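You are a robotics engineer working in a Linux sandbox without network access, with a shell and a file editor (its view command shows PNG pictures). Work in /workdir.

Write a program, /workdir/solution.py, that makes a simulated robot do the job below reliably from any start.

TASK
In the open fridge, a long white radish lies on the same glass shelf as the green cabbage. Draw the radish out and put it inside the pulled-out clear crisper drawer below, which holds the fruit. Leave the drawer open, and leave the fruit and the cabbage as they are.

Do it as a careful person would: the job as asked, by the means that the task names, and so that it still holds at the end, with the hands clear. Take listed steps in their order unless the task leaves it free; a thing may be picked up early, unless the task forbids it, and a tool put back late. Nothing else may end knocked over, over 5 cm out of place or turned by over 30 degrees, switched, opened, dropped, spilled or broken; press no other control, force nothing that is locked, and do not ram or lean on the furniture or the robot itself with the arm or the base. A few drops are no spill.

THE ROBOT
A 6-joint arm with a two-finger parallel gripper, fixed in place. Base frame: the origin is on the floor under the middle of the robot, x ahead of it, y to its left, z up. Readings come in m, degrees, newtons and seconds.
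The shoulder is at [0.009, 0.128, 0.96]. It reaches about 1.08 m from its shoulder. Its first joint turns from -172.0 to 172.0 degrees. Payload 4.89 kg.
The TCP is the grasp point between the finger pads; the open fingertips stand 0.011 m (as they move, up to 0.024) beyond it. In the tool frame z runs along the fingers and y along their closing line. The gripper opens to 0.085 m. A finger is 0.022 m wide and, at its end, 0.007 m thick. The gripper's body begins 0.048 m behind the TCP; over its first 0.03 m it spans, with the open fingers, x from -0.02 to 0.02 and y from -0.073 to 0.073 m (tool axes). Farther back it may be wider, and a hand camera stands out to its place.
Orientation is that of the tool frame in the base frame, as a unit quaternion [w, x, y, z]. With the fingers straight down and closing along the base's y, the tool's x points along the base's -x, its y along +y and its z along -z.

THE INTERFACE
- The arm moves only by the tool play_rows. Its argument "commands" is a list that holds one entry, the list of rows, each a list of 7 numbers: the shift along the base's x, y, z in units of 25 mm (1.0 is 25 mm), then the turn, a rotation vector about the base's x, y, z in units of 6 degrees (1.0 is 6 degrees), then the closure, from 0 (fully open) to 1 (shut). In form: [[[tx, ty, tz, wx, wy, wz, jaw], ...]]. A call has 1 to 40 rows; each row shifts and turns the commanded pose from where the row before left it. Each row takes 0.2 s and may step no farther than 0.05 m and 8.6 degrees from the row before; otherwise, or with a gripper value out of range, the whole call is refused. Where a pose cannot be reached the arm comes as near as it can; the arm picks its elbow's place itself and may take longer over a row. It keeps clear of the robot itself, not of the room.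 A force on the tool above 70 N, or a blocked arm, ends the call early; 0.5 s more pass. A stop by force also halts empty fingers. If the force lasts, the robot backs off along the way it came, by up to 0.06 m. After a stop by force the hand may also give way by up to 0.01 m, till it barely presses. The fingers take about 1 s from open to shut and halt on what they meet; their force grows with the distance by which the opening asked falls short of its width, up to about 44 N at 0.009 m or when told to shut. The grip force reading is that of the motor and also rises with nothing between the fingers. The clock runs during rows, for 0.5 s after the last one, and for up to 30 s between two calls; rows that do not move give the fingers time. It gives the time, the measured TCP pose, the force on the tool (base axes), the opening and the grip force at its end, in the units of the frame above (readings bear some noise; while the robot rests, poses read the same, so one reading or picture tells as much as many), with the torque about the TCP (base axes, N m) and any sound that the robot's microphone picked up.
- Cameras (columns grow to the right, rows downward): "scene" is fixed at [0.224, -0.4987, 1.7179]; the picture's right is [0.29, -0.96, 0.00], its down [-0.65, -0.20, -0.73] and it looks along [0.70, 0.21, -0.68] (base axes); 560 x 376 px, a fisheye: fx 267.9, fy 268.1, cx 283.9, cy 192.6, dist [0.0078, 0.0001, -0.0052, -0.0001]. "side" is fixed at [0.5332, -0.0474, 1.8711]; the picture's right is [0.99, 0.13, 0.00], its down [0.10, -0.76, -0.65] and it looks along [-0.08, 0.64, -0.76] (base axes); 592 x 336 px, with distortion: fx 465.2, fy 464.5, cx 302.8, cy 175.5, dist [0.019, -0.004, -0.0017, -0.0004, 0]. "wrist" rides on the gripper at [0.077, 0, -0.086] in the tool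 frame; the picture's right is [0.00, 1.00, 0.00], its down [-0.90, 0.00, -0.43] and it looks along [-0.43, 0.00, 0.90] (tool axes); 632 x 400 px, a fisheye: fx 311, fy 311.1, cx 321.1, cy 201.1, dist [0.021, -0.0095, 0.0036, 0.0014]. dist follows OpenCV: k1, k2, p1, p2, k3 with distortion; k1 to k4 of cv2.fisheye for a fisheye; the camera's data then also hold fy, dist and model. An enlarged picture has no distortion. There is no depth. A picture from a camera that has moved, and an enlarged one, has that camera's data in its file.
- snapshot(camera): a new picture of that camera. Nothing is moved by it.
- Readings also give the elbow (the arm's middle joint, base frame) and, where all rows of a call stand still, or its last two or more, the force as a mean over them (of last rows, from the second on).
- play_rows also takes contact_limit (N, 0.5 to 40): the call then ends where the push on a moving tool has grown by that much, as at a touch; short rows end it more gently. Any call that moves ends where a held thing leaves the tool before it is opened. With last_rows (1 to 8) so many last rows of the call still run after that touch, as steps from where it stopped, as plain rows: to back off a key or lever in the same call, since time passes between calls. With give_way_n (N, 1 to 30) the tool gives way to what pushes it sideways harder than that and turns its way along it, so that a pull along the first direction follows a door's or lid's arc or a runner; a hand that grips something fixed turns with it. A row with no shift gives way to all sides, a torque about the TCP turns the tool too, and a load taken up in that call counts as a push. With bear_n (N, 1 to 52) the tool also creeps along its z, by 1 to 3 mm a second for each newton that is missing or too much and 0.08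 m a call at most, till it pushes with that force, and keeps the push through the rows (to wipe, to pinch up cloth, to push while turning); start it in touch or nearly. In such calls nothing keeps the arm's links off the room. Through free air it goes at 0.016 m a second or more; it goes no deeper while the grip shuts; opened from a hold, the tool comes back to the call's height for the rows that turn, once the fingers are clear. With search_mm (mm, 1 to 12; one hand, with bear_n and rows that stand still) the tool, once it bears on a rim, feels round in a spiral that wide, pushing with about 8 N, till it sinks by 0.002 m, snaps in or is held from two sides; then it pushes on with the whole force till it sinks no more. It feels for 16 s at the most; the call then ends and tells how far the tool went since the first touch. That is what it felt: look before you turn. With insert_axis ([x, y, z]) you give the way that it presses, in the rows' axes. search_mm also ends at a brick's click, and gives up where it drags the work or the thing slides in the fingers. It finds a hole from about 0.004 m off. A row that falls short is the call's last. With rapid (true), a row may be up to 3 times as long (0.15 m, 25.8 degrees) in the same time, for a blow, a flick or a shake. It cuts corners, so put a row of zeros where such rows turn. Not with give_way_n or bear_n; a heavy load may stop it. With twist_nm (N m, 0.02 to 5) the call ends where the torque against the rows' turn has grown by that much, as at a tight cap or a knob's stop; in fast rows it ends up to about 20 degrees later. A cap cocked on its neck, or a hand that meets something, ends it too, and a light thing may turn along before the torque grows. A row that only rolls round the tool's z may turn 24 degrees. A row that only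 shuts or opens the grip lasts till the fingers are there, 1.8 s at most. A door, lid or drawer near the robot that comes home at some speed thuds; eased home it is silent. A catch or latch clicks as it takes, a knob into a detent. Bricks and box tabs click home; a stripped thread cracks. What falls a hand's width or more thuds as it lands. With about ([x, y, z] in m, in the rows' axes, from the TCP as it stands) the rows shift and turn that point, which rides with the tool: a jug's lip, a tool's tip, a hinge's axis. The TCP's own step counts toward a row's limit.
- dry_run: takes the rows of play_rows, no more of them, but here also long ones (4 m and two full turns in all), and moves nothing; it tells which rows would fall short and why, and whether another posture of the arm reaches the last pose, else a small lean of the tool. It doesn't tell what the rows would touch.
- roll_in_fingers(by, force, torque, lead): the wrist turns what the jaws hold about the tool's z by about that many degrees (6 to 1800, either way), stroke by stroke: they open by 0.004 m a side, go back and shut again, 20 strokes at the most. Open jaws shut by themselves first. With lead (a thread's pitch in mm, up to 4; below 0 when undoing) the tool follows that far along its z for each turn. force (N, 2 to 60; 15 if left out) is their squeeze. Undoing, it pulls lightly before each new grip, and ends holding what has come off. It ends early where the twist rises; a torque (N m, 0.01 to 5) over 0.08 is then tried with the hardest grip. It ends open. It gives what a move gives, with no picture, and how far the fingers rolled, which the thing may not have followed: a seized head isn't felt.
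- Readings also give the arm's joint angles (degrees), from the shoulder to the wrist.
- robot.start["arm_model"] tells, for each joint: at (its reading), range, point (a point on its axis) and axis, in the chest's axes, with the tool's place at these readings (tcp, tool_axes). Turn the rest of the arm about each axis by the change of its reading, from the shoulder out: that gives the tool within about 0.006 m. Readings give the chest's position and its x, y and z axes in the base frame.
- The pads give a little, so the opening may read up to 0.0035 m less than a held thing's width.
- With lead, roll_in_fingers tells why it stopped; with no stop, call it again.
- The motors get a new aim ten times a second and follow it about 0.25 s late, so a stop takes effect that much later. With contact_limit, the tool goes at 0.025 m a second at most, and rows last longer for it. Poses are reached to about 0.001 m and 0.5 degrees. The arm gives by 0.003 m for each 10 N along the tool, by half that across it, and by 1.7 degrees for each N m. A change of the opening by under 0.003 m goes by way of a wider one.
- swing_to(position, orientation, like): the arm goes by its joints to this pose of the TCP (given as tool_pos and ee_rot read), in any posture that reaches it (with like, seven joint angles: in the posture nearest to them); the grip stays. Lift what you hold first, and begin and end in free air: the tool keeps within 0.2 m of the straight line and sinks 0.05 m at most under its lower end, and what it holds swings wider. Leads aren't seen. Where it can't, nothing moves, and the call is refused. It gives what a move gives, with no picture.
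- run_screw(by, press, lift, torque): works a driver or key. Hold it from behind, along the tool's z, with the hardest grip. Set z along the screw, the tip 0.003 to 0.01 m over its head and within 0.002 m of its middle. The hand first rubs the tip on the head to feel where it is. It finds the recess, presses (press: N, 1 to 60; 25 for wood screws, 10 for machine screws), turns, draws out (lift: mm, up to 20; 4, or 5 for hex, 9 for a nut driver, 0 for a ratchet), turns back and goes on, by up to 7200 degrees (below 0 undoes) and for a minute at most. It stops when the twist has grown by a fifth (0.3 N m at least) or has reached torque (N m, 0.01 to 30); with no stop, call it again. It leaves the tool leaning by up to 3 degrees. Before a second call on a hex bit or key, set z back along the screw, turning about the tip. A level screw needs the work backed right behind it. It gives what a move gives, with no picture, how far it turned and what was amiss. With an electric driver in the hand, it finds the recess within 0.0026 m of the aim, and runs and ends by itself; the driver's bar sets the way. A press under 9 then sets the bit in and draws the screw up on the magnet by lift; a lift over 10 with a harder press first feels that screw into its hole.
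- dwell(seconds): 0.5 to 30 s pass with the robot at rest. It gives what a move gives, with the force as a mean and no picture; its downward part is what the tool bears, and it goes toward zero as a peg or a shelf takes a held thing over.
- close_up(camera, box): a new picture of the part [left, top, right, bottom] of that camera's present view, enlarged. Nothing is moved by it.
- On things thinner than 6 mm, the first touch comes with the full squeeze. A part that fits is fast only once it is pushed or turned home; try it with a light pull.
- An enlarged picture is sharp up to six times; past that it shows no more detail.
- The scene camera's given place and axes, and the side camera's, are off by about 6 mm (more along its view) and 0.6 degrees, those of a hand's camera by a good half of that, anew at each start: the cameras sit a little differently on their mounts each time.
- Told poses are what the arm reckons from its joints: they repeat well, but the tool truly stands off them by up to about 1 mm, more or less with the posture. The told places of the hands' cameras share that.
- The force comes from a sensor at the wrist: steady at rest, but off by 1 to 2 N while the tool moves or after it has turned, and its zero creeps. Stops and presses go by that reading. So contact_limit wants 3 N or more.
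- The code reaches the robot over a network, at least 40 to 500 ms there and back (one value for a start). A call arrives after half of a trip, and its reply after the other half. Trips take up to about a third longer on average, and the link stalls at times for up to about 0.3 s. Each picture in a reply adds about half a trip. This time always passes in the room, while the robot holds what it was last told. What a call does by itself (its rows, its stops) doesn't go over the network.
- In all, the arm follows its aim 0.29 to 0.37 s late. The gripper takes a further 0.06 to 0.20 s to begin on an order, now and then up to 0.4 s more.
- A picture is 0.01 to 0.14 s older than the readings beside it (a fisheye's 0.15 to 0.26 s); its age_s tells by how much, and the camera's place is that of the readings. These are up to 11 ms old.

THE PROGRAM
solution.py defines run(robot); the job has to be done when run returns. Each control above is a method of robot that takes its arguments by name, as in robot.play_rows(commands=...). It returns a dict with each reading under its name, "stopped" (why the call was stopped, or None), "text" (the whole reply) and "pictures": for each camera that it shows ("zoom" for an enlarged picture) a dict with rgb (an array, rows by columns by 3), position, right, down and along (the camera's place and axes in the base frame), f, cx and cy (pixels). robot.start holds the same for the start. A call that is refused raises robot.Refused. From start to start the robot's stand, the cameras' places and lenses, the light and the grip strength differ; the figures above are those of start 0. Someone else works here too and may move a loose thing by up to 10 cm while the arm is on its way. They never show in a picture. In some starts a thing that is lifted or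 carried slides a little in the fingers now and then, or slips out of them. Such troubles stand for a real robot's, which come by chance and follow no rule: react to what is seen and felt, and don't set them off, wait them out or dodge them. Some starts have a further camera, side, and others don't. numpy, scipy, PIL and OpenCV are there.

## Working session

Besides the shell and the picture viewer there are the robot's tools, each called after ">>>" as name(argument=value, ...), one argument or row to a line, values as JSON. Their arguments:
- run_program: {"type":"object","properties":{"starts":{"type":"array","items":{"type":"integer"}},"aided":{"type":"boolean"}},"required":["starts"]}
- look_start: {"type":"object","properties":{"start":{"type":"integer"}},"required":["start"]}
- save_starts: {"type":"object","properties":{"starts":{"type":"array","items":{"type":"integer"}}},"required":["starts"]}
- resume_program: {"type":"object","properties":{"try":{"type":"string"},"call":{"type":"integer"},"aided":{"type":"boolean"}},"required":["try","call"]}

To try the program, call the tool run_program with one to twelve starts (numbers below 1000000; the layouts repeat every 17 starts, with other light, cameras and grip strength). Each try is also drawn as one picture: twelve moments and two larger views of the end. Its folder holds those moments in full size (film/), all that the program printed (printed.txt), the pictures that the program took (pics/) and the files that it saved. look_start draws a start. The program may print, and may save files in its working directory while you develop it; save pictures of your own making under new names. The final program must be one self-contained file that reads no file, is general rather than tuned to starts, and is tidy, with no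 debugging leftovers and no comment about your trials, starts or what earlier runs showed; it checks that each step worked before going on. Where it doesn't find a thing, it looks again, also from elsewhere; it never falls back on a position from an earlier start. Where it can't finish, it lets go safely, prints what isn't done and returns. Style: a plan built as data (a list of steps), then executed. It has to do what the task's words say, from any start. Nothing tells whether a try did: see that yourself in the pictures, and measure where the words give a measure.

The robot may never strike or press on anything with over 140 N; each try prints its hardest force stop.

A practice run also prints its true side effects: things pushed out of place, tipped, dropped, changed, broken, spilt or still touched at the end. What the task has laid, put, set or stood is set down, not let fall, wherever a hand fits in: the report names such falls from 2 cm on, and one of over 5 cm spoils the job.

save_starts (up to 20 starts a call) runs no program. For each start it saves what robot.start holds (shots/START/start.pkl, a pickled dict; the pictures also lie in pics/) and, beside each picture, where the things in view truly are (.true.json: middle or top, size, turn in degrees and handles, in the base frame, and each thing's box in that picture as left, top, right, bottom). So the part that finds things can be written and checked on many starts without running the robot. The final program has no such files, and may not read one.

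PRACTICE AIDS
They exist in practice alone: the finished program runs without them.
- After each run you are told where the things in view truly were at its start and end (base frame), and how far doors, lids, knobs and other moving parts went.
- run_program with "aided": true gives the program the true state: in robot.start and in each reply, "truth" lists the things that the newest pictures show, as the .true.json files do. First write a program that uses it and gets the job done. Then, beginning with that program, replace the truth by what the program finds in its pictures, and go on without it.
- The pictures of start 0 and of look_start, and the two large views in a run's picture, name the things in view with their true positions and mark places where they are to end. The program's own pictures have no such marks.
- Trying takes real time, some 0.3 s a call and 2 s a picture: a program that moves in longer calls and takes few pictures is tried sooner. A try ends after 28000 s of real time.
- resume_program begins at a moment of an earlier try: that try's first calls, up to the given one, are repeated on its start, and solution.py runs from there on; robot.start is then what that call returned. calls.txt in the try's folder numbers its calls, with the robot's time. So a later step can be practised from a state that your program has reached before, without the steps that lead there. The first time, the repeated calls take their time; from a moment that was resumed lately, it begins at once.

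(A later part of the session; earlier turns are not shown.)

>>> run_program(
  starts=[2,5,4],
  aided=true,
)

```text
start 2: the program ran to its end; ended at 100 s after 91 calls; force stops 0; side effects: none; picture: runs/013_start2/film.png
truly, at the start (base frame, m): white radish middle [0.585, 0.581, 1.198], turned -138.0 degrees; crisper top [0.425, 0.497, 0.989], turned -45.0 degrees; upper left door bin middle [-0.052, 0.533, 1.432], turned -173.0 degrees; orange middle [0.347, 0.412, 1.026], turned 27.0 degrees; apple middle [0.294, 0.459, 1.021], turned -25.0 degrees; crisper drawer middle [0.384, 0.455, 1.049], slid to 0.25 (shut 0.0, open 0.25); lower right door bin middle [0.433, 0.042, 1.302], turned 72.0 degrees; orange middle [0.395, 0.358, 1.024], turned 95.0 degrees; left fridge door middle [-0.034, 0.613, 1.336], turned to 128.0 degrees (shut 0.0, open 130.0); orange middle [0.221, 0.531, 1.023], turned -45.0 degrees; upper right door bin middle [0.433, 0.042, 1.507], turned 72.0 degrees; orange middle [0.453, 0.313, 1.023], turned 165.0 degrees; right fridge door middle [0.515, 0.045, 1.337], turned to 117.0 degrees (shut 0.0, open 125.0); sealing strip middle [-0.175, 0.537, 1.318], turned to 90.0 degrees (shut 0.0, open 90.0); leaf scrap middle [0.436, 0.452, 0.982], turned -45.0 degrees; lower left door bin middle [-0.052, 0.533, 1.077], turned -173.0 degrees
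truly, at the end (base frame, m): white radish middle [0.429, 0.488, 1.026], turned 138.0 degrees; crisper top [0.426, 0.497, 0.989], turned -45.0 degrees; crisper drawer middle [0.384, 0.455, 1.049], slid to 0.2499 (shut 0.0, open 0.25); orange middle [0.347, 0.412, 1.026], turned 27.0 degrees; apple middle [0.294, 0.459, 1.021], turned -25.0 degrees; orange middle [0.395, 0.358, 1.024], turned 95.0 degrees; orange middle [0.221, 0.531, 1.023], turned -45.0 degrees; orange middle [0.453, 0.313, 1.023], turned 165.0 degrees; leaf scrap middle [0.436, 0.452, 0.982], turned -45.0 degrees; glass shelf middle [0.605, 0.676, 1.367], turned -45.0 degrees; cabbage middle [0.684, 0.516, 1.245], turned -45.0 degrees; glass shelf middle [0.605, 0.677, 1.495], turned -45.0 degrees; left fridge door middle [-0.034, 0.613, 1.336], turned to 128.0 degrees (shut 0.0, open 130.0); upper left door bin middle [-0.052, 0.533, 1.432], turned -173.0 degrees; glass shelf middle [0.615, 0.686, 1.159], turned -45.0 degrees; lower right door bin middle [0.433, 0.042, 1.302], turned 72.0 degrees
truly, parts that move: crisper drawer slides from 0 (shut) to 250 (open) mm: 250 at the start, 249.9 to 250 on the way, 249.9 at the end; left fridge door turns from 0 (shut) to 130 (open) degrees: 128 at the start, 128 to 128 on the way, 128 at the end; right fridge door turns from 0 (shut) to 125 (open) degrees: 117 at the start, 117 to 117 on the way, 117 at the end; sealing strip turns from 0 (shut) to 90 (open) degrees: 90 at the start, 90 to 90 on the way, 90 at the end; upper freezer drawer slides from 0 (shut) to 360 (open) mm: 0 at the start, 0 to 0 on the way, 0 at the end
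Done: the radish lies in the open crisper drawer.

start 5: the program ran to its end; ended at 134 s after 91 calls; force stops 0; side effects: none; picture: runs/013_start5/film.png
truly, at the start (base frame, m): white radish middle [0.55, 0.546, 1.198], turned -138.0 degrees; crisper top [0.39, 0.461, 0.989], turned -45.0 degrees; crisper drawer middle [0.349, 0.419, 1.049], slid to 0.25 (shut 0.0, open 0.25); orange middle [0.311, 0.376, 1.026], turned 27.0 degrees; apple middle [0.259, 0.424, 1.021], turned -25.0 degrees; orange middle [0.36, 0.323, 1.024], turned 95.0 degrees; orange middle [0.186, 0.495, 1.023], turned -45.0 degrees; orange middle [0.418, 0.277, 1.023], turned 165.0 degrees; leaf scrap middle [0.401, 0.416, 0.982], turned -45.0 degrees; leaf scrap middle [0.306, 0.502, 0.982], turned -45.0 degrees; leaf crumb middle [0.417, 0.499, 0.982], turned -45.0 degrees; leaf scrap middle [0.464, 0.418, 0.982], turned -45.0 degrees; cabbage middle [0.648, 0.48, 1.245], turned -45.0 degrees; lower right door bin middle [0.397, 0.007, 1.302], turned 72.0 degrees; glass shelf middle [0.579, 0.65, 1.159], turned -45.0 degrees; glass shelf middle [0.57, 0.64, 1.367], turned -45.0 degrees
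truly, at the end (base frame, m): white radish middle [0.391, 0.453, 1.026], turned 139.0 degrees; crisper top [0.39, 0.461, 0.989], turned -45.0 degrees; crisper drawer middle [0.349, 0.419, 1.049], slid to 0.25 (shut 0.0, open 0.25); orange middle [0.311, 0.376, 1.026], turned 27.0 degrees; apple middle [0.259, 0.424, 1.021], turned -25.0 degrees; orange middle [0.36, 0.323, 1.024], turned 95.0 degrees; orange middle [0.186, 0.495, 1.023], turned -45.0 degrees; orange middle [0.418, 0.277, 1.023], turned 165.0 degrees; glass shelf middle [0.57, 0.64, 1.367], turned -45.0 degrees; leaf scrap middle [0.401, 0.416, 0.982], turned -45.0 degrees; cabbage middle [0.648, 0.48, 1.245], turned -45.0 degrees; leaf scrap middle [0.464, 0.418, 0.982], turned -45.0 degrees; glass shelf middle [0.57, 0.641, 1.495], turned -45.0 degrees; left fridge door middle [-0.069, 0.578, 1.336], turned to 128.0 degrees (shut 0.0, open 130.0); glass shelf middle [0.579, 0.65, 1.159], turned -45.0 degrees; upper left door bin middle [-0.088, 0.498, 1.432], turned -173.0 degrees
truly, parts that move: crisper drawer slides from 0 (shut) to 250 (open) mm: 250 at the start, 250 to 250 on the way, 250 at the end; left fridge door turns from 0 (shut) to 130 (open) degrees: 128 at the start, 128 to 128 on the way, 128 at the end; thermostat dial turns from -112 (shut) to 112 (open) degrees: -22.5 at the start, -22.5 to -22.5 on the way, -22.5 at the end; right fridge door turns from 0 (shut) to 125 (open) degrees: 117 at the start, 117 to 117 on the way, 117 at the end; upper freezer drawer slides from 0 (shut) to 360 (open) mm: 0 at the start, 0 to 0 on the way, 0 at the end
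Done: the radish lies in the open crisper drawer.

start 4: the program ran to its end; ended at 116 s after 91 calls; force stops 0; side effects: none; picture: runs/013_start4/film.png
truly, at the start (base frame, m): white radish middle [0.656, 0.581, 1.198], turned -138.0 degrees; crisper top [0.496, 0.497, 0.989], turned -45.0 degrees; upper left door bin middle [0.018, 0.534, 1.432], turned -173.0 degrees; left fridge door middle [0.036, 0.613, 1.336], turned to 128.0 degrees (shut 0.0, open 130.0); sealing strip middle [-0.104, 0.537, 1.318], turned to 90.0 degrees (shut 0.0, open 90.0); lower left door bin middle [0.018, 0.534, 1.077], turned -173.0 degrees; orange middle [0.292, 0.531, 1.023], turned -45.0 degrees; apple middle [0.365, 0.459, 1.021], turned -25.0 degrees; orange middle [0.417, 0.412, 1.026], turned 27.0 degrees; crisper drawer middle [0.455, 0.455, 1.049], slid to 0.25 (shut 0.0, open 0.25); orange middle [0.466, 0.358, 1.024], turned 95.0 degrees
truly, at the end (base frame, m): white radish middle [0.493, 0.493, 1.026], turned 139.0 degrees; crisper top [0.496, 0.497, 0.989], turned -45.0 degrees; crisper drawer middle [0.455, 0.455, 1.049], slid to 0.25 (shut 0.0, open 0.25); orange middle [0.417, 0.412, 1.026], turned 27.0 degrees; apple middle [0.365, 0.459, 1.021], turned -25.0 degrees; orange middle [0.466, 0.358, 1.024], turned 95.0 degrees; orange middle [0.292, 0.531, 1.023], turned -45.0 degrees; orange middle [0.524, 0.313, 1.023], turned 165.0 degrees; glass shelf middle [0.675, 0.676, 1.367], turned -45.0 degrees; cabbage middle [0.754, 0.516, 1.245], turned -45.0 degrees; leaf crumb middle [0.522, 0.535, 0.982], turned -45.0 degrees; leaf scrap middle [0.57, 0.453, 0.982], turned -45.0 degrees; glass shelf middle [0.676, 0.677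, 1.495], turned -45.0 degrees; left fridge door middle [0.036, 0.613, 1.336], turned to 128.0 degrees (shut 0.0, open 130.0); glass shelf middle [0.685, 0.686, 1.159], turned -45.0 degrees; upper left door bin middle [0.018, 0.534, 1.432], turned -173.0 degrees
truly, parts that move: left fridge door turns from 0 (shut) to 130 (open) degrees: 128 at the start, 128 to 128 on the way, 128 at the end; sealing strip turns from 0 (shut) to 90 (open) degrees: 90 at the start, 90 to 90 on the way, 90 at the end; crisper drawer slides from 0 (shut) to 250 (open) mm: 250 at the start, 250 to 250 on the way, 250 at the end; right fridge door turns from 0 (shut) to 125 (open) degrees: 117 at the start, 117 to 117 on the way, 117 at the end; upper freezer drawer slides from 0 (shut) to 360 (open) mm: 0 at the start, 0 to 0 on the way, 0 at the end
Done: the radish lies in the open crisper drawer.
```

```bash
cd /workdir && cat > dev/lg.sh <<'E'
#!/bin/bash
# usage: lg.sh start [from-pattern] [width]
sed -n "/${2:-STEP pick}/,\$p" $(ls -d runs/*_start$1 | tail -1)/log.txt | grep -v "choose 6 ok" | sed 's/np.float64//g; s/  */ /g; s/find_held_radish/held/; s/stopped in row/STOP/' | cut -c1-${3:-170}
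E
chmod +x dev/lg.sh; dev/lg.sh 2 "STEP carry"; echo; dev/lg.sh 5 "STEP carry"
```

```text
STEP carry it over the drawer
 choose 30 ok (13, 4, (2.6), ['[ 4. 2. 51.] p57 h-7', '[ -2. -44. 51.] p57 h-19', '[ -9. -108. 51.] p57 h-53', '[ -10. -114. 51.] p57 h-90']) 0.6
 t 57.7 1 [ 3. 4. 52.] p57 h-7 F [-0.1 -0.2 -8. ] w 0.072 41.6 
 held #12 mid [ 5. 14. 47.] head -7 slope 3 hf 183 0.96
 t 60.3 4 [ -2. -43. 52.] p56 h-19 F [-0.7 0.1 -8.8] w 0.072 41.0 
 TRUE white radish [ 4. -30. 50.] (-151.0, 1)
 held #13 mid [ 2. -34. 47.] head -19 slope 3 hf 183 0.97
 t 63.8 9 [ -9. -107. 53.] p57 h-52 F [-0.3 1.8 -9.3] w 0.072 41.1 
 TRUE white radish [ 4. -98. 47.] (176.0, 2)
 held #14 mid [ -0. -100. 46.] head -50 slope 3 hf 183 0.98
 t 67.5 10 [ -10. -114. 52.] p56 h-90 F [ -0.1 2.5 -10.5] w 0.072 41.2 
 TRUE white radish [ 6. -117. 46.] (139.0, 2)
 held #15 mid [ 1. -114. 44.] head -88 slope 1 hf 181 0.91
STEP lower it into the drawer
 t 71.2 9 [ -10. -113. 4.] p57 h-90 F [ 0.2 -0.6 -7.7] w 0.072 40.7 
 TRUE white radish [ 6. -115. -2.] (139.0, 2)
 held #16 mid [ 2. -113. -6.] head -89 slope 0 hf 130 0.92
 t 74.9 9 [ -9. -113. -45.] p56 h-90 F [-0.5 0.1 -8.2] w 0.072 40.3 
 TRUE white radish [ 7. -115. -51.] (139.0, 2)
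 held #17 mid [ 5. -113. -55.] head -89 slope 0 hf 80 0.93
 t 78.6 9 [ -9. -113. -94.] p56 h-90 F [-0.3 -0.6 -8.3] w 0.072 40.7 
 TRUE white radish [ 7. -116. -99.] (139.0, 2)
 held #18 mid [ 5. -113. -104.] head -90 slope 0 hf 31 0.9
 t 83.2 20 [ -10. -113. -130.] p56 h-90 F [-0. -0.3 -8.1] w 0.072 40.7 STOP 15: the force on the tool changed b 
 TRUE white radish [ 7. -115. -136.] (138.0, 2)
STEP lay it flat
 held #19 mid [ 4. -114. -139.] head -90 slope 1 hf -2 0.92
STEP let go of it
 t 85.5 1 [ -9. -113. -129.] p56 h-90 F [0. 0.1 0. ] w 0.0853 0.1 
 choose 3 ok (4, 9, (3.4), ['[ -53. -113. -63.] p56 h-90']) 0.0
 t 89.5 14 [ -53. -113. -63.] p56 h-90 F [ 0.4 0.2 -0.2] w 0.0853 0.0 
STEP check the drawer
 t 93.5 16 [ 61. -130. 125.] p90 h0 F [-1.6 0.1 2.8] w 0.0853 0.1 
 t 96.2 5 [ -38. -160. 125.] p88 h0 F [-1.6 0.4 2.7] w 0.0853 0.1 
 t 98.6 3 [ -39. -210. 159.] p75 h0 F [-0.6 -1.8 2.6] w 0.0853 0.1 
 find_radish #22 mid [ 7. -114. -138.] head -88 slope 0 hf -2 0.94
PRINT Done: the radish lies in the open crisper drawer.

STEP carry it over the drawer
 choose 30 ok (13, 4, (4.2), ['[ 3. -2. 50.] p57 h-6', '[ -3. -47. 50.] p57 h-19', '[ -11. -108. 50.] p57 h-52', '[ -12. -114. 50.] p57 h-90']) 0.6
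 t 77.8 1 [ 3. -3. 49.] p57 h-6 F [-0.6 0.5 -8. ] w 0.0715 27.3 
 held #12 mid [ 5. 9. 43.] head -6 slope 1 hf 180 0.95
 t 81.6 4 [ -2. -48. 49.] p57 h-19 F [-1.6 0.4 -7.9] w 0.0715 27.7 
 TRUE white radish [ 5. -32. 49.] (-150.0, 0)
 held #13 mid [ 2. -36. 42.] head -18 slope 0 hf 178 0.95
 t 86.3 9 [ -11. -109. 50.] p57 h-52 F [-2.5 0.2 -7. ] w 0.0715 27.6 
 TRUE white radish [ 4. -100. 50.] (177.0, 0)
 held #14 mid [ -1. -102. 44.] head -51 slope 1 hf 182 0.97
 t 91.1 10 [ -12. -115. 49.] p57 h-90 F [-4.1 -1. -5.5] w 0.0715 28.2 
 TRUE white radish [ 5. -116. 49.] (139.0, 0)
 held #15 mid [ 1. -116. 44.] head -89 slope 0 hf 180 0.94
STEP lower it into the drawer
 t 96.0 9 [ -12. -115. -1.] p57 h-90 F [ 0.3 -0.4 -8.8] w 0.0715 27.3 
 TRUE white radish [ 4. -116. -1.] (139.0, 0)
 held #16 mid [ 1. -116. -6.] head -89 slope 1 hf 131 0.95
 t 100.8 9 [ -12. -115. -51.] p57 h-90 F [-0.1 0.6 -7.6] w 0.0715 27.2 
 TRUE white radish [ 4. -116. -51.] (139.0, 0)
 held #17 mid [ 2. -116. -57.] head -89 slope 1 hf 78 0.94
 t 105.6 9 [ -12. -115. -101.] p57 h-90 F [ 0.2 0.4 -8.2] w 0.072 27.1 
 TRUE white radish [ 6. -116. -104.] (139.0, 6)
 held #18 mid [ 2. -116. -108.] head -90 slope 4 hf 23 0.97
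 t 111.0 21 [ -13. -115. -132.] p57 h-90 F [-1. -0.7 -4.7] w 0.072 27.9 STOP 14: the force on the tool changed b 
 TRUE white radish [ 5. -116. -135.] (139.0, 1)
STEP lay it flat
 held #19 mid [ 2. -116. -140.] head -90 slope 0 hf -3 0.94
STEP let go of it
 t 114.5 1 [ -12. -115. -132.] p57 h-90 F [-0.2 -0.4 0.4] w 0.0851 0.1 
 choose 3 ok (3, 9, (2.1), ['[ -56. -115. -65.] p57 h-90']) 0.0
 t 119.1 14 [ -56. -115. -65.] p57 h-90 F [ 0.2 0.2 -0.6] w 0.0851 0.0 
STEP check the drawer
 t 123.7 16 [ 61. -130. 125.] p90 h0 F [ 4.6 2.8 -4.1] w 0.0851 0.0 
 t 128.0 5 [ -39. -159. 125.] p88 h-0 F [ 5. 2.4 -3.5] w 0.0851 0.1 
 t 131.9 3 [ -39. -209. 160.] p75 h-0 F [ 3.6 2.5 -3.5] w 0.0851 0.1 
 find_radish #22 mid [ 5. -116. -136.] head -88 slope 0 hf 1 0.95
PRINT Done: the radish lies in the open crisper drawer.
```

>>> run_program(
  starts=[24,25,26,27,28,29,30,31,32,33,34,54],
  aided=true,
)

```text
start 24: the program ran to its end; ended at 254 s after 240 calls; force stops 0; side effects: none; picture: runs/014_start24/film.png
truly, at the start (base frame, m): white radish middle [0.691, 0.546, 1.198], turned -138.0 degrees; crisper top [0.532, 0.461, 0.989], turned -45.0 degrees; upper right door bin middle [0.539, 0.007, 1.507], turned 72.0 degrees; lower right door bin middle [0.539, 0.007, 1.302], turned 72.0 degrees; right fridge door middle [0.621, 0.01, 1.337], turned to 117.0 degrees (shut 0.0, open 125.0)
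truly, at the end (base frame, m): white radish middle [0.578, 0.412, 1.026], turned 138.0 degrees; crisper top [0.532, 0.461, 0.989], turned -45.0 degrees; crisper drawer middle [0.49, 0.42, 1.049], slid to 0.25 (shut 0.0, open 0.25); orange middle [0.453, 0.376, 1.026], turned 27.0 degrees; apple middle [0.401, 0.424, 1.02], turned -25.0 degrees; orange middle [0.501, 0.323, 1.024], turned 95.0 degrees; orange middle [0.327, 0.495, 1.023], turned -45.0 degrees; leaf scrap middle [0.447, 0.502, 0.982], turned -45.0 degrees; orange middle [0.559, 0.277, 1.023], turned 165.0 degrees; leaf scrap middle [0.542, 0.416, 0.982], turned -45.0 degrees; glass shelf middle [0.711, 0.641, 1.367], turned -45.0 degrees; cabbage middle [0.791, 0.481, 1.245], turned -45.0 degrees; leaf scrap middle [0.605, 0.418, 0.982], turned -45.0 degrees; glass shelf middle [0.711, 0.641, 1.495], turned -45.0 degrees; left fridge door middle [0.072, 0.578, 1.336], turned to 128.0 degrees (shut 0.0, open 130.0); upper left door bin middle [0.054, 0.498, 1.432], turned -173.0 degrees
truly, parts that move: right fridge door turns from 0 (shut) to 125 (open) degrees: 117 at the start, 117 to 117 on the way, 117 at the end; left fridge door turns from 0 (shut) to 130 (open) degrees: 128 at the start, 128 to 128 on the way, 128 at the end; crisper drawer slides from 0 (shut) to 250 (open) mm: 250 at the start, 249.4 to 250 on the way, 250 at the end; upper freezer drawer slides from 0 (shut) to 360 (open) mm: 0 at the start, 0 to 0 on the way, 0 at the end
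Could not pick the radish up: the radish slipped out of the fingers.
The radish slid in the fingers and now slopes by 84 degrees.
Could not carry it over the drawer: there is no clear way to a free part of the drawer.
While letting go: the radish does not come to lie flat.
Could not carry it over the drawer: there is no clear way to a free part of the drawer.
While letting go: the radish does not come to lie flat.
The radish slid in the fingers and now slopes by 2 degrees.
Done: the radish lies in the open crisper drawer.

start 25: the program ran to its end; ended at 137 s after 91 calls; force stops 0; side effects: none; picture: runs/014_start25/film.png
truly, at the start (base frame, m): white radish middle [0.585, 0.581, 1.198], turned -138.0 degrees; crisper top [0.426, 0.496, 0.989], turned -45.0 degrees; lower right door bin middle [0.433, 0.042, 1.302], turned 72.0 degrees; orange middle [0.453, 0.312, 1.023], turned 165.0 degrees; orange middle [0.396, 0.358, 1.024], turned 95.0 degrees; right fridge door middle [0.515, 0.045, 1.337], turned to 117.0 degrees (shut 0.0, open 125.0); orange middle [0.347, 0.411, 1.026], turned 27.0 degrees; crisper drawer middle [0.384, 0.455, 1.049], slid to 0.25 (shut 0.0, open 0.25); apple middle [0.294, 0.459, 1.021], turned -25.0 degrees; upper right door bin middle [0.433, 0.042, 1.507], turned 72.0 degrees; leaf scrap middle [0.436, 0.451, 0.982], turned -45.0 degrees; leaf scrap middle [0.499, 0.453, 0.982], turned -45.0 degrees; orange middle [0.222, 0.531, 1.023], turned -45.0 degrees; leaf scrap middle [0.341, 0.537, 0.982], turned -45.0 degrees; leaf crumb middle [0.452, 0.535, 0.982], turned -45.0 degrees; cabbage middle [0.684, 0.515, 1.245], turned -45.0 degrees
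truly, at the end (base frame, m): white radish middle [0.426, 0.482, 1.026], turned 138.0 degrees; crisper top [0.426, 0.496, 0.989], turned -45.0 degrees; crisper drawer middle [0.384, 0.455, 1.049], slid to 0.25 (shut 0.0, open 0.25); orange middle [0.347, 0.411, 1.026], turned 27.0 degrees; apple middle [0.294, 0.459, 1.021], turned -25.0 degrees; orange middle [0.396, 0.358, 1.024], turned 95.0 degrees; orange middle [0.222, 0.531, 1.023], turned -45.0 degrees; orange middle [0.453, 0.312, 1.023], turned 165.0 degrees; glass shelf middle [0.605, 0.676, 1.367], turned -45.0 degrees; leaf scrap middle [0.436, 0.451, 0.982], turned -45.0 degrees; cabbage middle [0.684, 0.515, 1.245], turned -45.0 degrees; leaf crumb middle [0.452, 0.535, 0.982], turned -45.0 degrees; leaf scrap middle [0.499, 0.453, 0.982], turned -45.0 degrees; left fridge door middle [-0.034, 0.613, 1.336], turned to 128.0 degrees (shut 0.0, open 130.0); glass shelf middle [0.615, 0.686, 1.159], turned -45.0 degrees; upper left door bin middle [-0.052, 0.534, 1.432], turned -173.0 degrees
truly, parts that move: right fridge door turns from 0 (shut) to 125 (open) degrees: 117 at the start, 117 to 117 on the way, 117 at the end; crisper drawer slides from 0 (shut) to 250 (open) mm: 250 at the start, 250 to 250 on the way, 250 at the end; left fridge door turns from 0 (shut) to 130 (open) degrees: 128 at the start, 128 to 128 on the way, 128 at the end; upper freezer drawer slides from 0 (shut) to 360 (open) mm: 0 at the start, 0 to 0 on the way, 0 at the end
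Done: the radish lies in the open crisper drawer.

start 26: the program ran to its end; ended at 143 s after 96 calls; force stops 0; side effects: none; picture: runs/014_start26/film.png
truly, at the start (base frame, m): white radish middle [0.62, 0.546, 1.198], turned -138.0 degrees; crisper top [0.461, 0.461, 0.989], turned -45.0 degrees; lower right door bin middle [0.468, 0.007, 1.302], turned 72.0 degrees; upper right door bin middle [0.468, 0.007, 1.507], turned 72.0 degrees; right fridge door middle [0.55, 0.01, 1.337], turned to 117.0 degrees (shut 0.0, open 125.0); orange middle [0.431, 0.323, 1.024], turned 95.0 degrees; orange middle [0.382, 0.376, 1.026], turned 27.0 degrees; crisper drawer middle [0.419, 0.419, 1.049], slid to 0.25 (shut 0.0, open 0.25); orange middle [0.489, 0.277, 1.023], turned 165.0 degrees; apple middle [0.33, 0.424, 1.021], turned -25.0 degrees; orange middle [0.257, 0.496, 1.023], turned -45.0 degrees; upper left door bin middle [-0.017, 0.498, 1.432], turned -173.0 degrees
truly, at the end (base frame, m): white radish middle [0.478, 0.418, 1.026], turned 143.0 degrees; crisper top [0.461, 0.461, 0.989], turned -45.0 degrees; crisper drawer middle [0.419, 0.42, 1.049], slid to 0.2499 (shut 0.0, open 0.25); orange middle [0.382, 0.376, 1.026], turned 27.0 degrees; apple middle [0.33, 0.424, 1.02], turned -25.0 degrees; orange middle [0.431, 0.323, 1.024], turned 95.0 degrees; orange middle [0.257, 0.496, 1.023], turned -45.0 degrees; orange middle [0.489, 0.277, 1.023], turned 165.0 degrees; glass shelf middle [0.64, 0.641, 1.367], turned -45.0 degrees; leaf crumb middle [0.487, 0.5, 0.982], turned -45.0 degrees; cabbage middle [0.719, 0.481, 1.245], turned -45.0 degrees; leaf scrap middle [0.535, 0.418, 0.982], turned -45.0 degrees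; glass shelf middle [0.641, 0.641, 1.495], turned -45.0 degrees; left fridge door middle [0.001, 0.578, 1.336], turned to 128.0 degrees (shut 0.0, open 130.0); upper left door bin middle [-0.017, 0.498, 1.432], turned -173.0 degrees; glass shelf middle [0.651, 0.651, 1.159], turned -45.0 degrees
truly, parts that move: right fridge door turns from 0 (shut) to 125 (open) degrees: 117 at the start, 117 to 117 on the way, 117 at the end; crisper drawer slides from 0 (shut) to 250 (open) mm: 250 at the start, 249.9 to 250 on the way, 249.9 at the end; left fridge door turns from 0 (shut) to 130 (open) degrees: 128 at the start, 128 to 128 on the way, 128 at the end; upper freezer drawer slides from 0 (shut) to 360 (open) mm: 0 at the start, 0 to 0 on the way, 0 at the end
The radish slid in the fingers and now slopes by 76 degrees.
The radish slid in the fingers and now slopes by 6 degrees.
Done: the radish lies in the open crisper drawer.

start 27: the program ran to its end; ended at 135 s after 91 calls; force stops 0; side effects: none; picture: runs/014_start27/film.png
truly, at the start (base frame, m): white radish middle [0.656, 0.581, 1.198], turned -138.0 degrees; crisper top [0.496, 0.496, 0.989], turned -45.0 degrees; upper left door bin middle [0.018, 0.534, 1.432], turned -173.0 degrees; left fridge door middle [0.037, 0.613, 1.336], turned to 128.0 degrees (shut 0.0, open 130.0); apple middle [0.365, 0.459, 1.021], turned -25.0 degrees; orange middle [0.417, 0.411, 1.026], turned 27.0 degrees; orange middle [0.292, 0.531, 1.023], turned -45.0 degrees; sealing strip middle [-0.104, 0.537, 1.318], turned to 90.0 degrees (shut 0.0, open 90.0); crisper drawer middle [0.455, 0.455, 1.049], slid to 0.25 (shut 0.0, open 0.25); lower right door bin middle [0.503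, 0.042, 1.302], turned 72.0 degrees; orange middle [0.466, 0.358, 1.024], turned 95.0 degrees; lower left door bin middle [0.018, 0.534, 1.077], turned -173.0 degrees; upper right door bin middle [0.503, 0.042, 1.507], turned 72.0 degrees; orange middle [0.524, 0.312, 1.023], turned 165.0 degrees
truly, at the end (base frame, m): white radish middle [0.494, 0.49, 1.026], turned 138.0 degrees; crisper drawer middle [0.455, 0.455, 1.049], slid to 0.25 (shut 0.0, open 0.25); orange middle [0.417, 0.411, 1.026], turned 27.0 degrees; apple middle [0.365, 0.459, 1.021], turned -25.0 degrees; orange middle [0.466, 0.358, 1.024], turned 95.0 degrees; orange middle [0.292, 0.531, 1.023], turned -45.0 degrees; orange middle [0.524, 0.312, 1.023], turned 165.0 degrees; glass shelf middle [0.676, 0.676, 1.367], turned -45.0 degrees; cabbage middle [0.754, 0.515, 1.245], turned -45.0 degrees; leaf scrap middle [0.57, 0.453, 0.982], turned -45.0 degrees; glass shelf middle [0.676, 0.676, 1.495], turned -45.0 degrees; left fridge door middle [0.037, 0.613, 1.336], turned to 128.0 degrees (shut 0.0, open 130.0); upper left door bin middle [0.018, 0.534, 1.432], turned -173.0 degrees; glass shelf middle [0.686, 0.686, 1.159], turned -45.0 degrees; lower right door bin middle [0.503, 0.042, 1.302], turned 72.0 degrees; right fridge door middle [0.585, 0.045, 1.337], turned to 117.0 degrees (shut 0.0, open 125.0)
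truly, parts that move: left fridge door turns from 0 (shut) to 130 (open) degrees: 128 at the start, 128 to 128 on the way, 128 at the end; sealing strip turns from 0 (shut) to 90 (open) degrees: 90 at the start, 90 to 90 on the way, 90 at the end; crisper drawer slides from 0 (shut) to 250 (open) mm: 250 at the start, 250 to 250 on the way, 250 at the end; right fridge door turns from 0 (shut) to 125 (open) degrees: 117 at the start, 117 to 117 on the way, 117 at the end; upper freezer drawer slides from 0 (shut) to 360 (open) mm: 0 at the start, 0 to 0 on the way, 0 at the end
The radish slid in the fingers and now slopes by 5 degrees.
Done: the radish lies in the open crisper drawer.

start 28: the program ran to its end; ended at 226 s after 210 calls; force stops 0; side effects: none; picture: runs/014_start28/film.png
truly, at the start (base frame, m): white radish middle [0.549, 0.546, 1.198], turned -138.0 degrees; crisper top [0.39, 0.461, 0.989], turned -45.0 degrees; lower right door bin middle [0.397, 0.007, 1.302], turned 72.0 degrees; right fridge door middle [0.479, 0.01, 1.337], turned to 117.0 degrees (shut 0.0, open 125.0); upper right door bin middle [0.397, 0.007, 1.507], turned 72.0 degrees; orange middle [0.418, 0.277, 1.023], turned 165.0 degrees; orange middle [0.36, 0.323, 1.024], turned 95.0 degrees; orange middle [0.311, 0.376, 1.026], turned 27.0 degrees; crisper drawer middle [0.348, 0.419, 1.049], slid to 0.25 (shut 0.0, open 0.25); apple middle [0.259, 0.424, 1.021], turned -25.0 degrees; leaf scrap middle [0.401, 0.416, 0.982], turned -45.0 degrees; cabbage middle [0.648, 0.48, 1.245], turned -45.0 degrees
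truly, at the end (base frame, m): white radish middle [0.391, 0.451, 1.026], turned 142.0 degrees; crisper top [0.39, 0.461, 0.989], turned -45.0 degrees; crisper drawer middle [0.349, 0.42, 1.049], slid to 0.2498 (shut 0.0, open 0.25); orange middle [0.311, 0.376, 1.026], turned 27.0 degrees; apple middle [0.259, 0.424, 1.02], turned -25.0 degrees; orange middle [0.36, 0.323, 1.024], turned 95.0 degrees; orange middle [0.186, 0.496, 1.023], turned -45.0 degrees; leaf scrap middle [0.306, 0.502, 0.982], turned -45.0 degrees; orange middle [0.418, 0.277, 1.023], turned 165.0 degrees; leaf scrap middle [0.401, 0.416, 0.982], turned -45.0 degrees; glass shelf middle [0.569, 0.641, 1.367], turned -45.0 degrees; cabbage middle [0.649, 0.48, 1.245], turned -45.0 degrees; leaf crumb middle [0.416, 0.5, 0.982], turned -45.0 degrees; leaf scrap middle [0.464, 0.418, 0.982], turned -45.0 degrees; glass shelf middle [0.57, 0.641, 1.495], turned -45.0 degrees; left fridge door middle [-0.07, 0.578, 1.336], turned to 128.0 degrees (shut 0.0, open 130.0)
truly, parts that move: right fridge door turns from 0 (shut) to 125 (open) degrees: 117 at the start, 117 to 117 on the way, 117 at the end; crisper drawer slides from 0 (shut) to 250 (open) mm: 250 at the start, 248.6 to 250 on the way, 249.8 at the end; left fridge door turns from 0 (shut) to 130 (open) degrees: 128 at the start, 128 to 128 on the way, 128 at the end; upper freezer drawer slides from 0 (shut) to 360 (open) mm: 0 at the start, 0 to 0 on the way, 0 at the end
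The radish slid in the fingers and now slopes by 87 degrees.
Could not carry it over the drawer: there is no clear way to a free part of the drawer.
While letting go: the radish does not come to lie flat.
Could not lay it flat: the radish does not come to lie flat.
Done: the radish lies in the open crisper drawer.

start 29: the program ran to its end; ended at 114 s after 91 calls; force stops 0; side effects: none; picture: runs/014_start29/film.png
truly, at the start (base frame, m): white radish middle [0.585, 0.581, 1.198], turned -138.0 degrees; crisper top [0.426, 0.496, 0.989], turned -45.0 degrees; lower right door bin middle [0.433, 0.042, 1.302], turned 72.0 degrees; orange middle [0.453, 0.312, 1.023], turned 165.0 degrees; orange middle [0.396, 0.358, 1.024], turned 95.0 degrees; right fridge door middle [0.515, 0.045, 1.337], turned to 117.0 degrees (shut 0.0, open 125.0); orange middle [0.347, 0.411, 1.026], turned 27.0 degrees; crisper drawer middle [0.384, 0.455, 1.049], slid to 0.25 (shut 0.0, open 0.25); apple middle [0.294, 0.459, 1.021], turned -25.0 degrees; upper right door bin middle [0.433, 0.042, 1.507], turned 72.0 degrees; leaf scrap middle [0.436, 0.451, 0.982], turned -45.0 degrees; leaf scrap middle [0.499, 0.453, 0.982], turned -45.0 degrees; orange middle [0.222, 0.531, 1.023], turned -45.0 degrees; leaf scrap middle [0.341, 0.537, 0.982], turned -45.0 degrees; leaf crumb middle [0.452, 0.535, 0.982], turned -45.0 degrees; cabbage middle [0.684, 0.515, 1.245], turned -45.0 degrees
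truly, at the end (base frame, m): white radish middle [0.424, 0.496, 1.026], turned 139.0 degrees; crisper top [0.426, 0.496, 0.989], turned -45.0 degrees; crisper drawer middle [0.384, 0.455, 1.049], slid to 0.25 (shut 0.0, open 0.25); orange middle [0.347, 0.411, 1.026], turned 27.0 degrees; apple middle [0.295, 0.459, 1.021], turned -25.0 degrees; orange middle [0.396, 0.358, 1.024], turned 95.0 degrees; orange middle [0.222, 0.531, 1.023], turned -45.0 degrees; orange middle [0.453, 0.312, 1.023], turned 165.0 degrees; glass shelf middle [0.605, 0.676, 1.367], turned -45.0 degrees; cabbage middle [0.684, 0.515, 1.245], turned -45.0 degrees; leaf scrap middle [0.499, 0.453, 0.982], turned -45.0 degrees; glass shelf middle [0.606, 0.676, 1.495], turned -45.0 degrees; left fridge door middle [-0.034, 0.613, 1.336], turned to 128.0 degrees (shut 0.0, open 130.0); upper left door bin middle [-0.052, 0.534, 1.432], turned -173.0 degrees; glass shelf middle [0.615, 0.686, 1.159], turned -45.0 degrees; lower right door bin middle [0.433, 0.042, 1.302], turned 72.0 degrees
truly, parts that move: right fridge door turns from 0 (shut) to 125 (open) degrees: 117 at the start, 117 to 117 on the way, 117 at the end; crisper drawer slides from 0 (shut) to 250 (open) mm: 250 at the start, 249.9 to 250 on the way, 250 at the end; left fridge door turns from 0 (shut) to 130 (open) degrees: 128 at the start, 128 to 128 on the way, 128 at the end; upper freezer drawer slides from 0 (shut) to 360 (open) mm: 0 at the start, 0 to 0 on the way, 0 at the end
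The radish slid in the fingers and now slopes by 7 degrees.
Done: the radish lies in the open crisper drawer.

start 30: the program ran to its end; ended at 139 s after 91 calls; force stops 0; side effects: none; picture: runs/014_start30/film.png
truly, at the start (base frame, m): white radish middle [0.62, 0.546, 1.198], turned -138.0 degrees; crisper top [0.461, 0.461, 0.989], turned -45.0 degrees; lower right door bin middle [0.468, 0.007, 1.302], turned 72.0 degrees; upper right door bin middle [0.468, 0.007, 1.507], turned 72.0 degrees; right fridge door middle [0.55, 0.01, 1.337], turned to 117.0 degrees (shut 0.0, open 125.0); orange middle [0.489, 0.277, 1.023], turned 165.0 degrees; orange middle [0.431, 0.323, 1.024], turned 95.0 degrees; orange middle [0.382, 0.376, 1.026], turned 27.0 degrees; crisper drawer middle [0.419, 0.419, 1.049], slid to 0.25 (shut 0.0, open 0.25)
truly, at the end (base frame, m): white radish middle [0.463, 0.459, 1.026], turned 137.0 degrees; crisper top [0.461, 0.461, 0.989], turned -45.0 degrees; crisper drawer middle [0.419, 0.42, 1.049], slid to 0.25 (shut 0.0, open 0.25); orange middle [0.382, 0.376, 1.026], turned 27.0 degrees; apple middle [0.33, 0.424, 1.021], turned -25.0 degrees; orange middle [0.431, 0.323, 1.024], turned 95.0 degrees; orange middle [0.257, 0.496, 1.023], turned -45.0 degrees; orange middle [0.489, 0.277, 1.023], turned 165.0 degrees; glass shelf middle [0.64, 0.641, 1.367], turned -45.0 degrees; cabbage middle [0.719, 0.48, 1.245], turned -45.0 degrees; leaf scrap middle [0.535, 0.418, 0.982], turned -45.0 degrees; glass shelf middle [0.641, 0.641, 1.495], turned -45.0 degrees; left fridge door middle [0.001, 0.578, 1.336], turned to 128.0 degrees (shut 0.0, open 130.0); upper left door bin middle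 [-0.017, 0.498, 1.432], turned -173.0 degrees; glass shelf middle [0.65, 0.65, 1.159], turned -45.0 degrees; thermostat dial middle [0.596, 0.592, 1.63], turned to -22.5 degrees (shut -112.0, open 112.0)
truly, parts that move: right fridge door turns from 0 (shut) to 125 (open) degrees: 117 at the start, 117 to 117 on the way, 117 at the end; crisper drawer slides from 0 (shut) to 250 (open) mm: 250 at the start, 250 to 250 on the way, 250 at the end; left fridge door turns from 0 (shut) to 130 (open) degrees: 128 at the start, 128 to 128 on the way, 128 at the end; thermostat dial turns from -112 (shut) to 112 (open) degrees: -22.5 at the start, -22.5 to -22.5 on the way, -22.5 at the end; upper freezer drawer slides from 0 (shut) to 360 (open) mm: 0 at the start, 0 to 0 on the way, 0 at the end
Done: the radish lies in the open crisper drawer.

start 31: the program ran to its end; ended at 134 s after 91 calls; force stops 0; side effects: none; picture: runs/014_start31/film.png
truly, at the start (base frame, m): white radish middle [0.656, 0.581, 1.198], turned -138.0 degrees; crisper top [0.496, 0.497, 0.989], turned -45.0 degrees; upper left door bin middle [0.018, 0.534, 1.432], turned -173.0 degrees; left fridge door middle [0.036, 0.613, 1.336], turned to 128.0 degrees (shut 0.0, open 130.0); upper right door bin middle [0.503, 0.042, 1.507], turned 72.0 degrees; lower right door bin middle [0.503, 0.042, 1.302], turned 72.0 degrees; apple middle [0.365, 0.459, 1.021], turned -25.0 degrees; orange middle [0.417, 0.412, 1.026], turned 27.0 degrees; sealing strip middle [-0.104, 0.537, 1.318], turned to 90.0 degrees (shut 0.0, open 90.0); crisper drawer middle [0.455, 0.455, 1.049], slid to 0.25 (shut 0.0, open 0.25); orange middle [0.466, 0.358, 1.024], turned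 95.0 degrees; orange middle [0.292, 0.531, 1.023], turned -45.0 degrees; right fridge door middle [0.585, 0.045, 1.337], turned to 117.0 degrees (shut 0.0, open 125.0)
truly, at the end (base frame, m): white radish middle [0.494, 0.484, 1.026], turned 138.0 degrees; crisper top [0.496, 0.497, 0.989], turned -45.0 degrees; crisper drawer middle [0.455, 0.455, 1.049], slid to 0.25 (shut 0.0, open 0.25); orange middle [0.417, 0.412, 1.026], turned 27.0 degrees; apple middle [0.365, 0.459, 1.021], turned -25.0 degrees; orange middle [0.466, 0.358, 1.024], turned 95.0 degrees; orange middle [0.292, 0.531, 1.023], turned -45.0 degrees; orange middle [0.524, 0.313, 1.023], turned 165.0 degrees; glass shelf middle [0.675, 0.676, 1.367], turned -45.0 degrees; cabbage middle [0.754, 0.516, 1.245], turned -45.0 degrees; glass shelf middle [0.676, 0.677, 1.495], turned -45.0 degrees; left fridge door middle [0.036, 0.613, 1.336], turned to 128.0 degrees (shut 0.0, open 130.0); upper left door bin middle [0.018, 0.534, 1.432], turned -173.0 degrees; glass shelf middle [0.685, 0.686, 1.159], turned -45.0 degrees; lower right door bin middle [0.503, 0.042, 1.302], turned 72.0 degrees
truly, parts that move: left fridge door turns from 0 (shut) to 130 (open) degrees: 128 at the start, 128 to 128 on the way, 128 at the end; sealing strip turns from 0 (shut) to 90 (open) degrees: 90 at the start, 90 to 90 on the way, 90 at the end; crisper drawer slides from 0 (shut) to 250 (open) mm: 250 at the start, 250 to 250 on the way, 250 at the end; right fridge door turns from 0 (shut) to 125 (open) degrees: 117 at the start, 117 to 117 on the way, 117 at the end; upper freezer drawer slides from 0 (shut) to 360 (open) mm: 0 at the start, 0 to 0 on the way, 0 at the end
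Done: the radish lies in the open crisper drawer.

start 32: the program ran to its end; ended at 107 s after 91 calls; force stops 0; side effects: none; picture: runs/014_start32/film.png
truly, at the start (base frame, m): white radish middle [0.55, 0.546, 1.198], turned -138.0 degrees; crisper top [0.39, 0.461, 0.989], turned -45.0 degrees; upper left door bin middle [-0.088, 0.498, 1.432], turned -173.0 degrees; left fridge door middle [-0.069, 0.578, 1.336], turned to 128.0 degrees (shut 0.0, open 130.0); orange middle [0.186, 0.495, 1.023], turned -45.0 degrees; apple middle [0.259, 0.424, 1.021], turned -25.0 degrees; sealing strip middle [-0.21, 0.502, 1.318], turned to 90.0 degrees (shut 0.0, open 90.0); orange middle [0.311, 0.376, 1.026], turned 27.0 degrees; crisper drawer middle [0.349, 0.419, 1.049], slid to 0.25 (shut 0.0, open 0.25); lower left door bin middle [-0.088, 0.498, 1.077], turned -173.0 degrees; orange middle [0.36, 0.323, 1.024], turned 95.0 degrees; orange middle [0.418, 0.277, 1.023], turned 165.0 degrees
truly, at the end (base frame, m): white radish middle [0.382, 0.451, 1.026], turned 139.0 degrees; crisper top [0.39, 0.461, 0.989], turned -45.0 degrees; crisper drawer middle [0.349, 0.419, 1.049], slid to 0.2499 (shut 0.0, open 0.25); orange middle [0.311, 0.376, 1.026], turned 27.0 degrees; apple middle [0.259, 0.424, 1.021], turned -25.0 degrees; orange middle [0.36, 0.323, 1.024], turned 95.0 degrees; orange middle [0.186, 0.495, 1.023], turned -45.0 degrees; orange middle [0.418, 0.277, 1.023], turned 165.0 degrees; glass shelf middle [0.57, 0.64, 1.367], turned -45.0 degrees; cabbage middle [0.648, 0.48, 1.245], turned -45.0 degrees; leaf scrap middle [0.464, 0.418, 0.982], turned -45.0 degrees; glass shelf middle [0.57, 0.641, 1.495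], turned -45.0 degrees; left fridge door middle [-0.069, 0.578, 1.336], turned to 128.0 degrees (shut 0.0, open 130.0); upper left door bin middle [-0.088, 0.498, 1.432], turned -173.0 degrees; glass shelf middle [0.579, 0.65, 1.159], turned -45.0 degrees; thermostat dial middle [0.526, 0.592, 1.63], turned to -22.5 degrees (shut -112.0, open 112.0)
truly, parts that move: left fridge door turns from 0 (shut) to 130 (open) degrees: 128 at the start, 128 to 128 on the way, 128 at the end; sealing strip turns from 0 (shut) to 90 (open) degrees: 90 at the start, 90 to 90 on the way, 90 at the end; crisper drawer slides from 0 (shut) to 250 (open) mm: 250 at the start, 249.9 to 250 on the way, 249.9 at the end; right fridge door turns from 0 (shut) to 125 (open) degrees: 117 at the start, 117 to 117 on the way, 117 at the end; upper freezer drawer slides from 0 (shut) to 360 (open) mm: 0 at the start, 0 to 0 on the way, 0 at the end; thermostat dial turns from -112 (shut) to 112 (open) degrees: -22.5 at the start, -22.5 to -22.5 on the way, -22.5 at the end
The radish slid in the fingers and now slopes by 2 degrees.
The radish slid in the fingers and now slopes by 1 degrees.
Done: the radish lies in the open crisper drawer.

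start 33: the program ran to its end; ended at 113 s after 91 calls; force stops 0; side effects: none; picture: runs/014_start33/film.png
truly, at the start (base frame, m): white radish middle [0.549, 0.546, 1.198], turned -138.0 degrees; crisper top [0.39, 0.461, 0.989], turned -45.0 degrees; upper left door bin middle [-0.088, 0.498, 1.432], turned -173.0 degrees; left fridge door middle [-0.07, 0.578, 1.336], turned to 128.0 degrees (shut 0.0, open 130.0); sealing strip middle [-0.21, 0.502, 1.318], turned to 90.0 degrees (shut 0.0, open 90.0); lower left door bin middle [-0.088, 0.498, 1.077], turned -173.0 degrees; orange middle [0.186, 0.495, 1.023], turned -45.0 degrees; apple middle [0.259, 0.424, 1.021], turned -25.0 degrees; orange middle [0.311, 0.376, 1.026], turned 27.0 degrees; crisper drawer middle [0.348, 0.419, 1.049], slid to 0.25 (shut 0.0, open 0.25); orange middle [0.36, 0.323, 1.024], turned 95.0 degrees; leaf scrap middle [0.306, 0.502, 0.982], turned -45.0 degrees
truly, at the end (base frame, m): white radish middle [0.389, 0.461, 1.026], turned 139.0 degrees; crisper top [0.39, 0.461, 0.989], turned -45.0 degrees; crisper drawer middle [0.348, 0.42, 1.049], slid to 0.2499 (shut 0.0, open 0.25); orange middle [0.311, 0.376, 1.026], turned 27.0 degrees; apple middle [0.259, 0.424, 1.021], turned -25.0 degrees; orange middle [0.36, 0.323, 1.024], turned 95.0 degrees; orange middle [0.186, 0.496, 1.023], turned -45.0 degrees; leaf scrap middle [0.306, 0.502, 0.982], turned -45.0 degrees; orange middle [0.418, 0.277, 1.023], turned 165.0 degrees; glass shelf middle [0.569, 0.641, 1.367], turned -45.0 degrees; cabbage middle [0.648, 0.48, 1.245], turned -45.0 degrees; leaf scrap middle [0.464, 0.418, 0.982], turned -45.0 degrees; left fridge door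 middle [-0.07, 0.578, 1.336], turned to 128.0 degrees (shut 0.0, open 130.0); glass shelf middle [0.579, 0.65, 1.159], turned -45.0 degrees; lower right door bin middle [0.397, 0.007, 1.302], turned 72.0 degrees; right fridge door middle [0.479, 0.01, 1.337], turned to 117.0 degrees (shut 0.0, open 125.0)
truly, parts that move: left fridge door turns from 0 (shut) to 130 (open) degrees: 128 at the start, 128 to 128 on the way, 128 at the end; sealing strip turns from 0 (shut) to 90 (open) degrees: 90 at the start, 90 to 90 on the way, 90 at the end; crisper drawer slides from 0 (shut) to 250 (open) mm: 250 at the start, 249.9 to 250 on the way, 249.9 at the end; right fridge door turns from 0 (shut) to 125 (open) degrees: 117 at the start, 117 to 117 on the way, 117 at the end; upper freezer drawer slides from 0 (shut) to 360 (open) mm: 0 at the start, 0 to 0 on the way, 0 at the end
Done: the radish lies in the open crisper drawer.

start 34: the program ran to its end; ended at 245 s after 242 calls; force stops 0; side effects: none; picture: runs/014_start34/film.png
truly, at the start (base frame, m): white radish middle [0.726, 0.581, 1.198], turned -138.0 degrees; crisper top [0.567, 0.497, 0.989], turned -45.0 degrees; lower right door bin middle [0.574, 0.042, 1.302], turned 72.0 degrees; upper right door bin middle [0.574, 0.042, 1.507], turned 72.0 degrees; right fridge door middle [0.656, 0.045, 1.337], turned to 117.0 degrees (shut 0.0, open 125.0)
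truly, at the end (base frame, m): white radish middle [0.669, 0.585, 1.198], turned -137.0 degrees; crisper top [0.567, 0.497, 0.989], turned -45.0 degrees; cabbage middle [0.825, 0.516, 1.245], turned -45.0 degrees; crisper drawer middle [0.525, 0.455, 1.049], slid to 0.25 (shut 0.0, open 0.25); glass shelf middle [0.756, 0.686, 1.159], turned -45.0 degrees; glass shelf middle [0.746, 0.676, 1.367], turned -45.0 degrees; leaf crumb middle [0.593, 0.535, 0.982], turned -45.0 degrees; leaf crumb middle [0.567, 0.521, 0.982], turned -45.0 degrees; leaf crumb middle [0.57, 0.491, 0.981], turned -45.0 degrees; orange middle [0.488, 0.412, 1.026], turned 27.0 degrees; leaf scrap middle [0.578, 0.452, 0.982], turned -45.0 degrees; leaf scrap middle [0.641, 0.453, 0.982], turned -45.0 degrees; leaf crumb middle [0.569, 0.451, 0.981], turned -45.0 degrees; leaf crumb middle [0.537, 0.467, 0.981], turned -45.0 degrees; apple middle [0.436, 0.459, 1.021], turned -25.0 degrees; leaf scrap middle [0.482, 0.537, 0.982], turned -45.0 degrees
truly, parts that move: right fridge door turns from 0 (shut) to 125 (open) degrees: 117 at the start, 117 to 117 on the way, 117 at the end; left fridge door turns from 0 (shut) to 130 (open) degrees: 128 at the start, 128 to 128 on the way, 128 at the end; crisper drawer slides from 0 (shut) to 250 (open) mm: 250 at the start, 250 to 250 on the way, 250 at the end
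Could not pick the radish up: the radish is not between the fingers.
Could not pick the radish up: the radish is not between the fingers.
Could not pick the radish up: the radish is not between the fingers.
Could not pick the radish up: the radish is not between the fingers.
Could not pick the radish up: the radish is not between the fingers.
Could not pick the radish up: the radish is not between the fingers.
Could not pick the radish up: the radish is not between the fingers.
Not done: pick the radish up; carry it over the drawer; lower it into the drawer; lay it flat; let go of it; check the drawer.

start 54: the program ran to its end; ended at 148 s after 95 calls; force stops 0; side effects: none; picture: runs/014_start54/film.png
truly, at the start (base frame, m): white radish middle [0.62, 0.546, 1.198], turned -138.0 degrees; crisper top [0.461, 0.461, 0.989], turned -45.0 degrees; upper left door bin middle [-0.017, 0.498, 1.432], turned -173.0 degrees; left fridge door middle [0.001, 0.578, 1.336], turned to 128.0 degrees (shut 0.0, open 130.0); sealing strip middle [-0.139, 0.502, 1.318], turned to 90.0 degrees (shut 0.0, open 90.0); lower left door bin middle [-0.017, 0.498, 1.077], turned -173.0 degrees; orange middle [0.257, 0.495, 1.023], turned -45.0 degrees; apple middle [0.33, 0.424, 1.021], turned -25.0 degrees; orange middle [0.382, 0.376, 1.026], turned 27.0 degrees; crisper drawer middle [0.419, 0.419, 1.049], slid to 0.25 (shut 0.0, open 0.25); orange middle [0.431, 0.323, 1.024], turned 95.0 degrees
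truly, at the end (base frame, m): white radish middle [0.452, 0.455, 1.026], turned 139.0 degrees; crisper top [0.461, 0.461, 0.989], turned -45.0 degrees; crisper drawer middle [0.419, 0.419, 1.049], slid to 0.25 (shut 0.0, open 0.25); orange middle [0.382, 0.376, 1.026], turned 27.0 degrees; apple middle [0.33, 0.424, 1.021], turned -25.0 degrees; orange middle [0.431, 0.323, 1.024], turned 95.0 degrees; orange middle [0.257, 0.495, 1.023], turned -45.0 degrees; orange middle [0.489, 0.277, 1.023], turned 165.0 degrees; glass shelf middle [0.64, 0.64, 1.367], turned -45.0 degrees; leaf scrap middle [0.472, 0.416, 0.982], turned -45.0 degrees; cabbage middle [0.719, 0.48, 1.245], turned -45.0 degrees; leaf crumb middle [0.487, 0.499, 0.982], turned -45.0 degrees; leaf scrap middle [0.535, 0.418, 0.982], turned -45.0 degrees; left fridge door middle [0.001, 0.578, 1.336], turned to 128.0 degrees (shut 0.0, open 130.0); glass shelf middle [0.641, 0.641, 1.495], turned -45.0 degrees; upper left door bin middle [-0.017, 0.498, 1.432], turned -173.0 degrees
truly, parts that move: left fridge door turns from 0 (shut) to 130 (open) degrees: 128 at the start, 128 to 128 on the way, 128 at the end; sealing strip turns from 0 (shut) to 90 (open) degrees: 90 at the start, 90 to 90 on the way, 90 at the end; crisper drawer slides from 0 (shut) to 250 (open) mm: 250 at the start, 250 to 250 on the way, 250 at the end; right fridge door turns from 0 (shut) to 125 (open) degrees: 117 at the start, 117 to 117 on the way, 117 at the end; thermostat dial turns from -112 (shut) to 112 (open) degrees: -22.5 at the start, -22.5 to -22.5 on the way, -22.5 at the end; upper freezer drawer slides from 0 (shut) to 360 (open) mm: 0 at the start, 0 to 0 on the way, 0 at the end
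Could not face the fridge: the fridge's shelves and sides do not show.
Done: the radish lies in the open crisper drawer.
```

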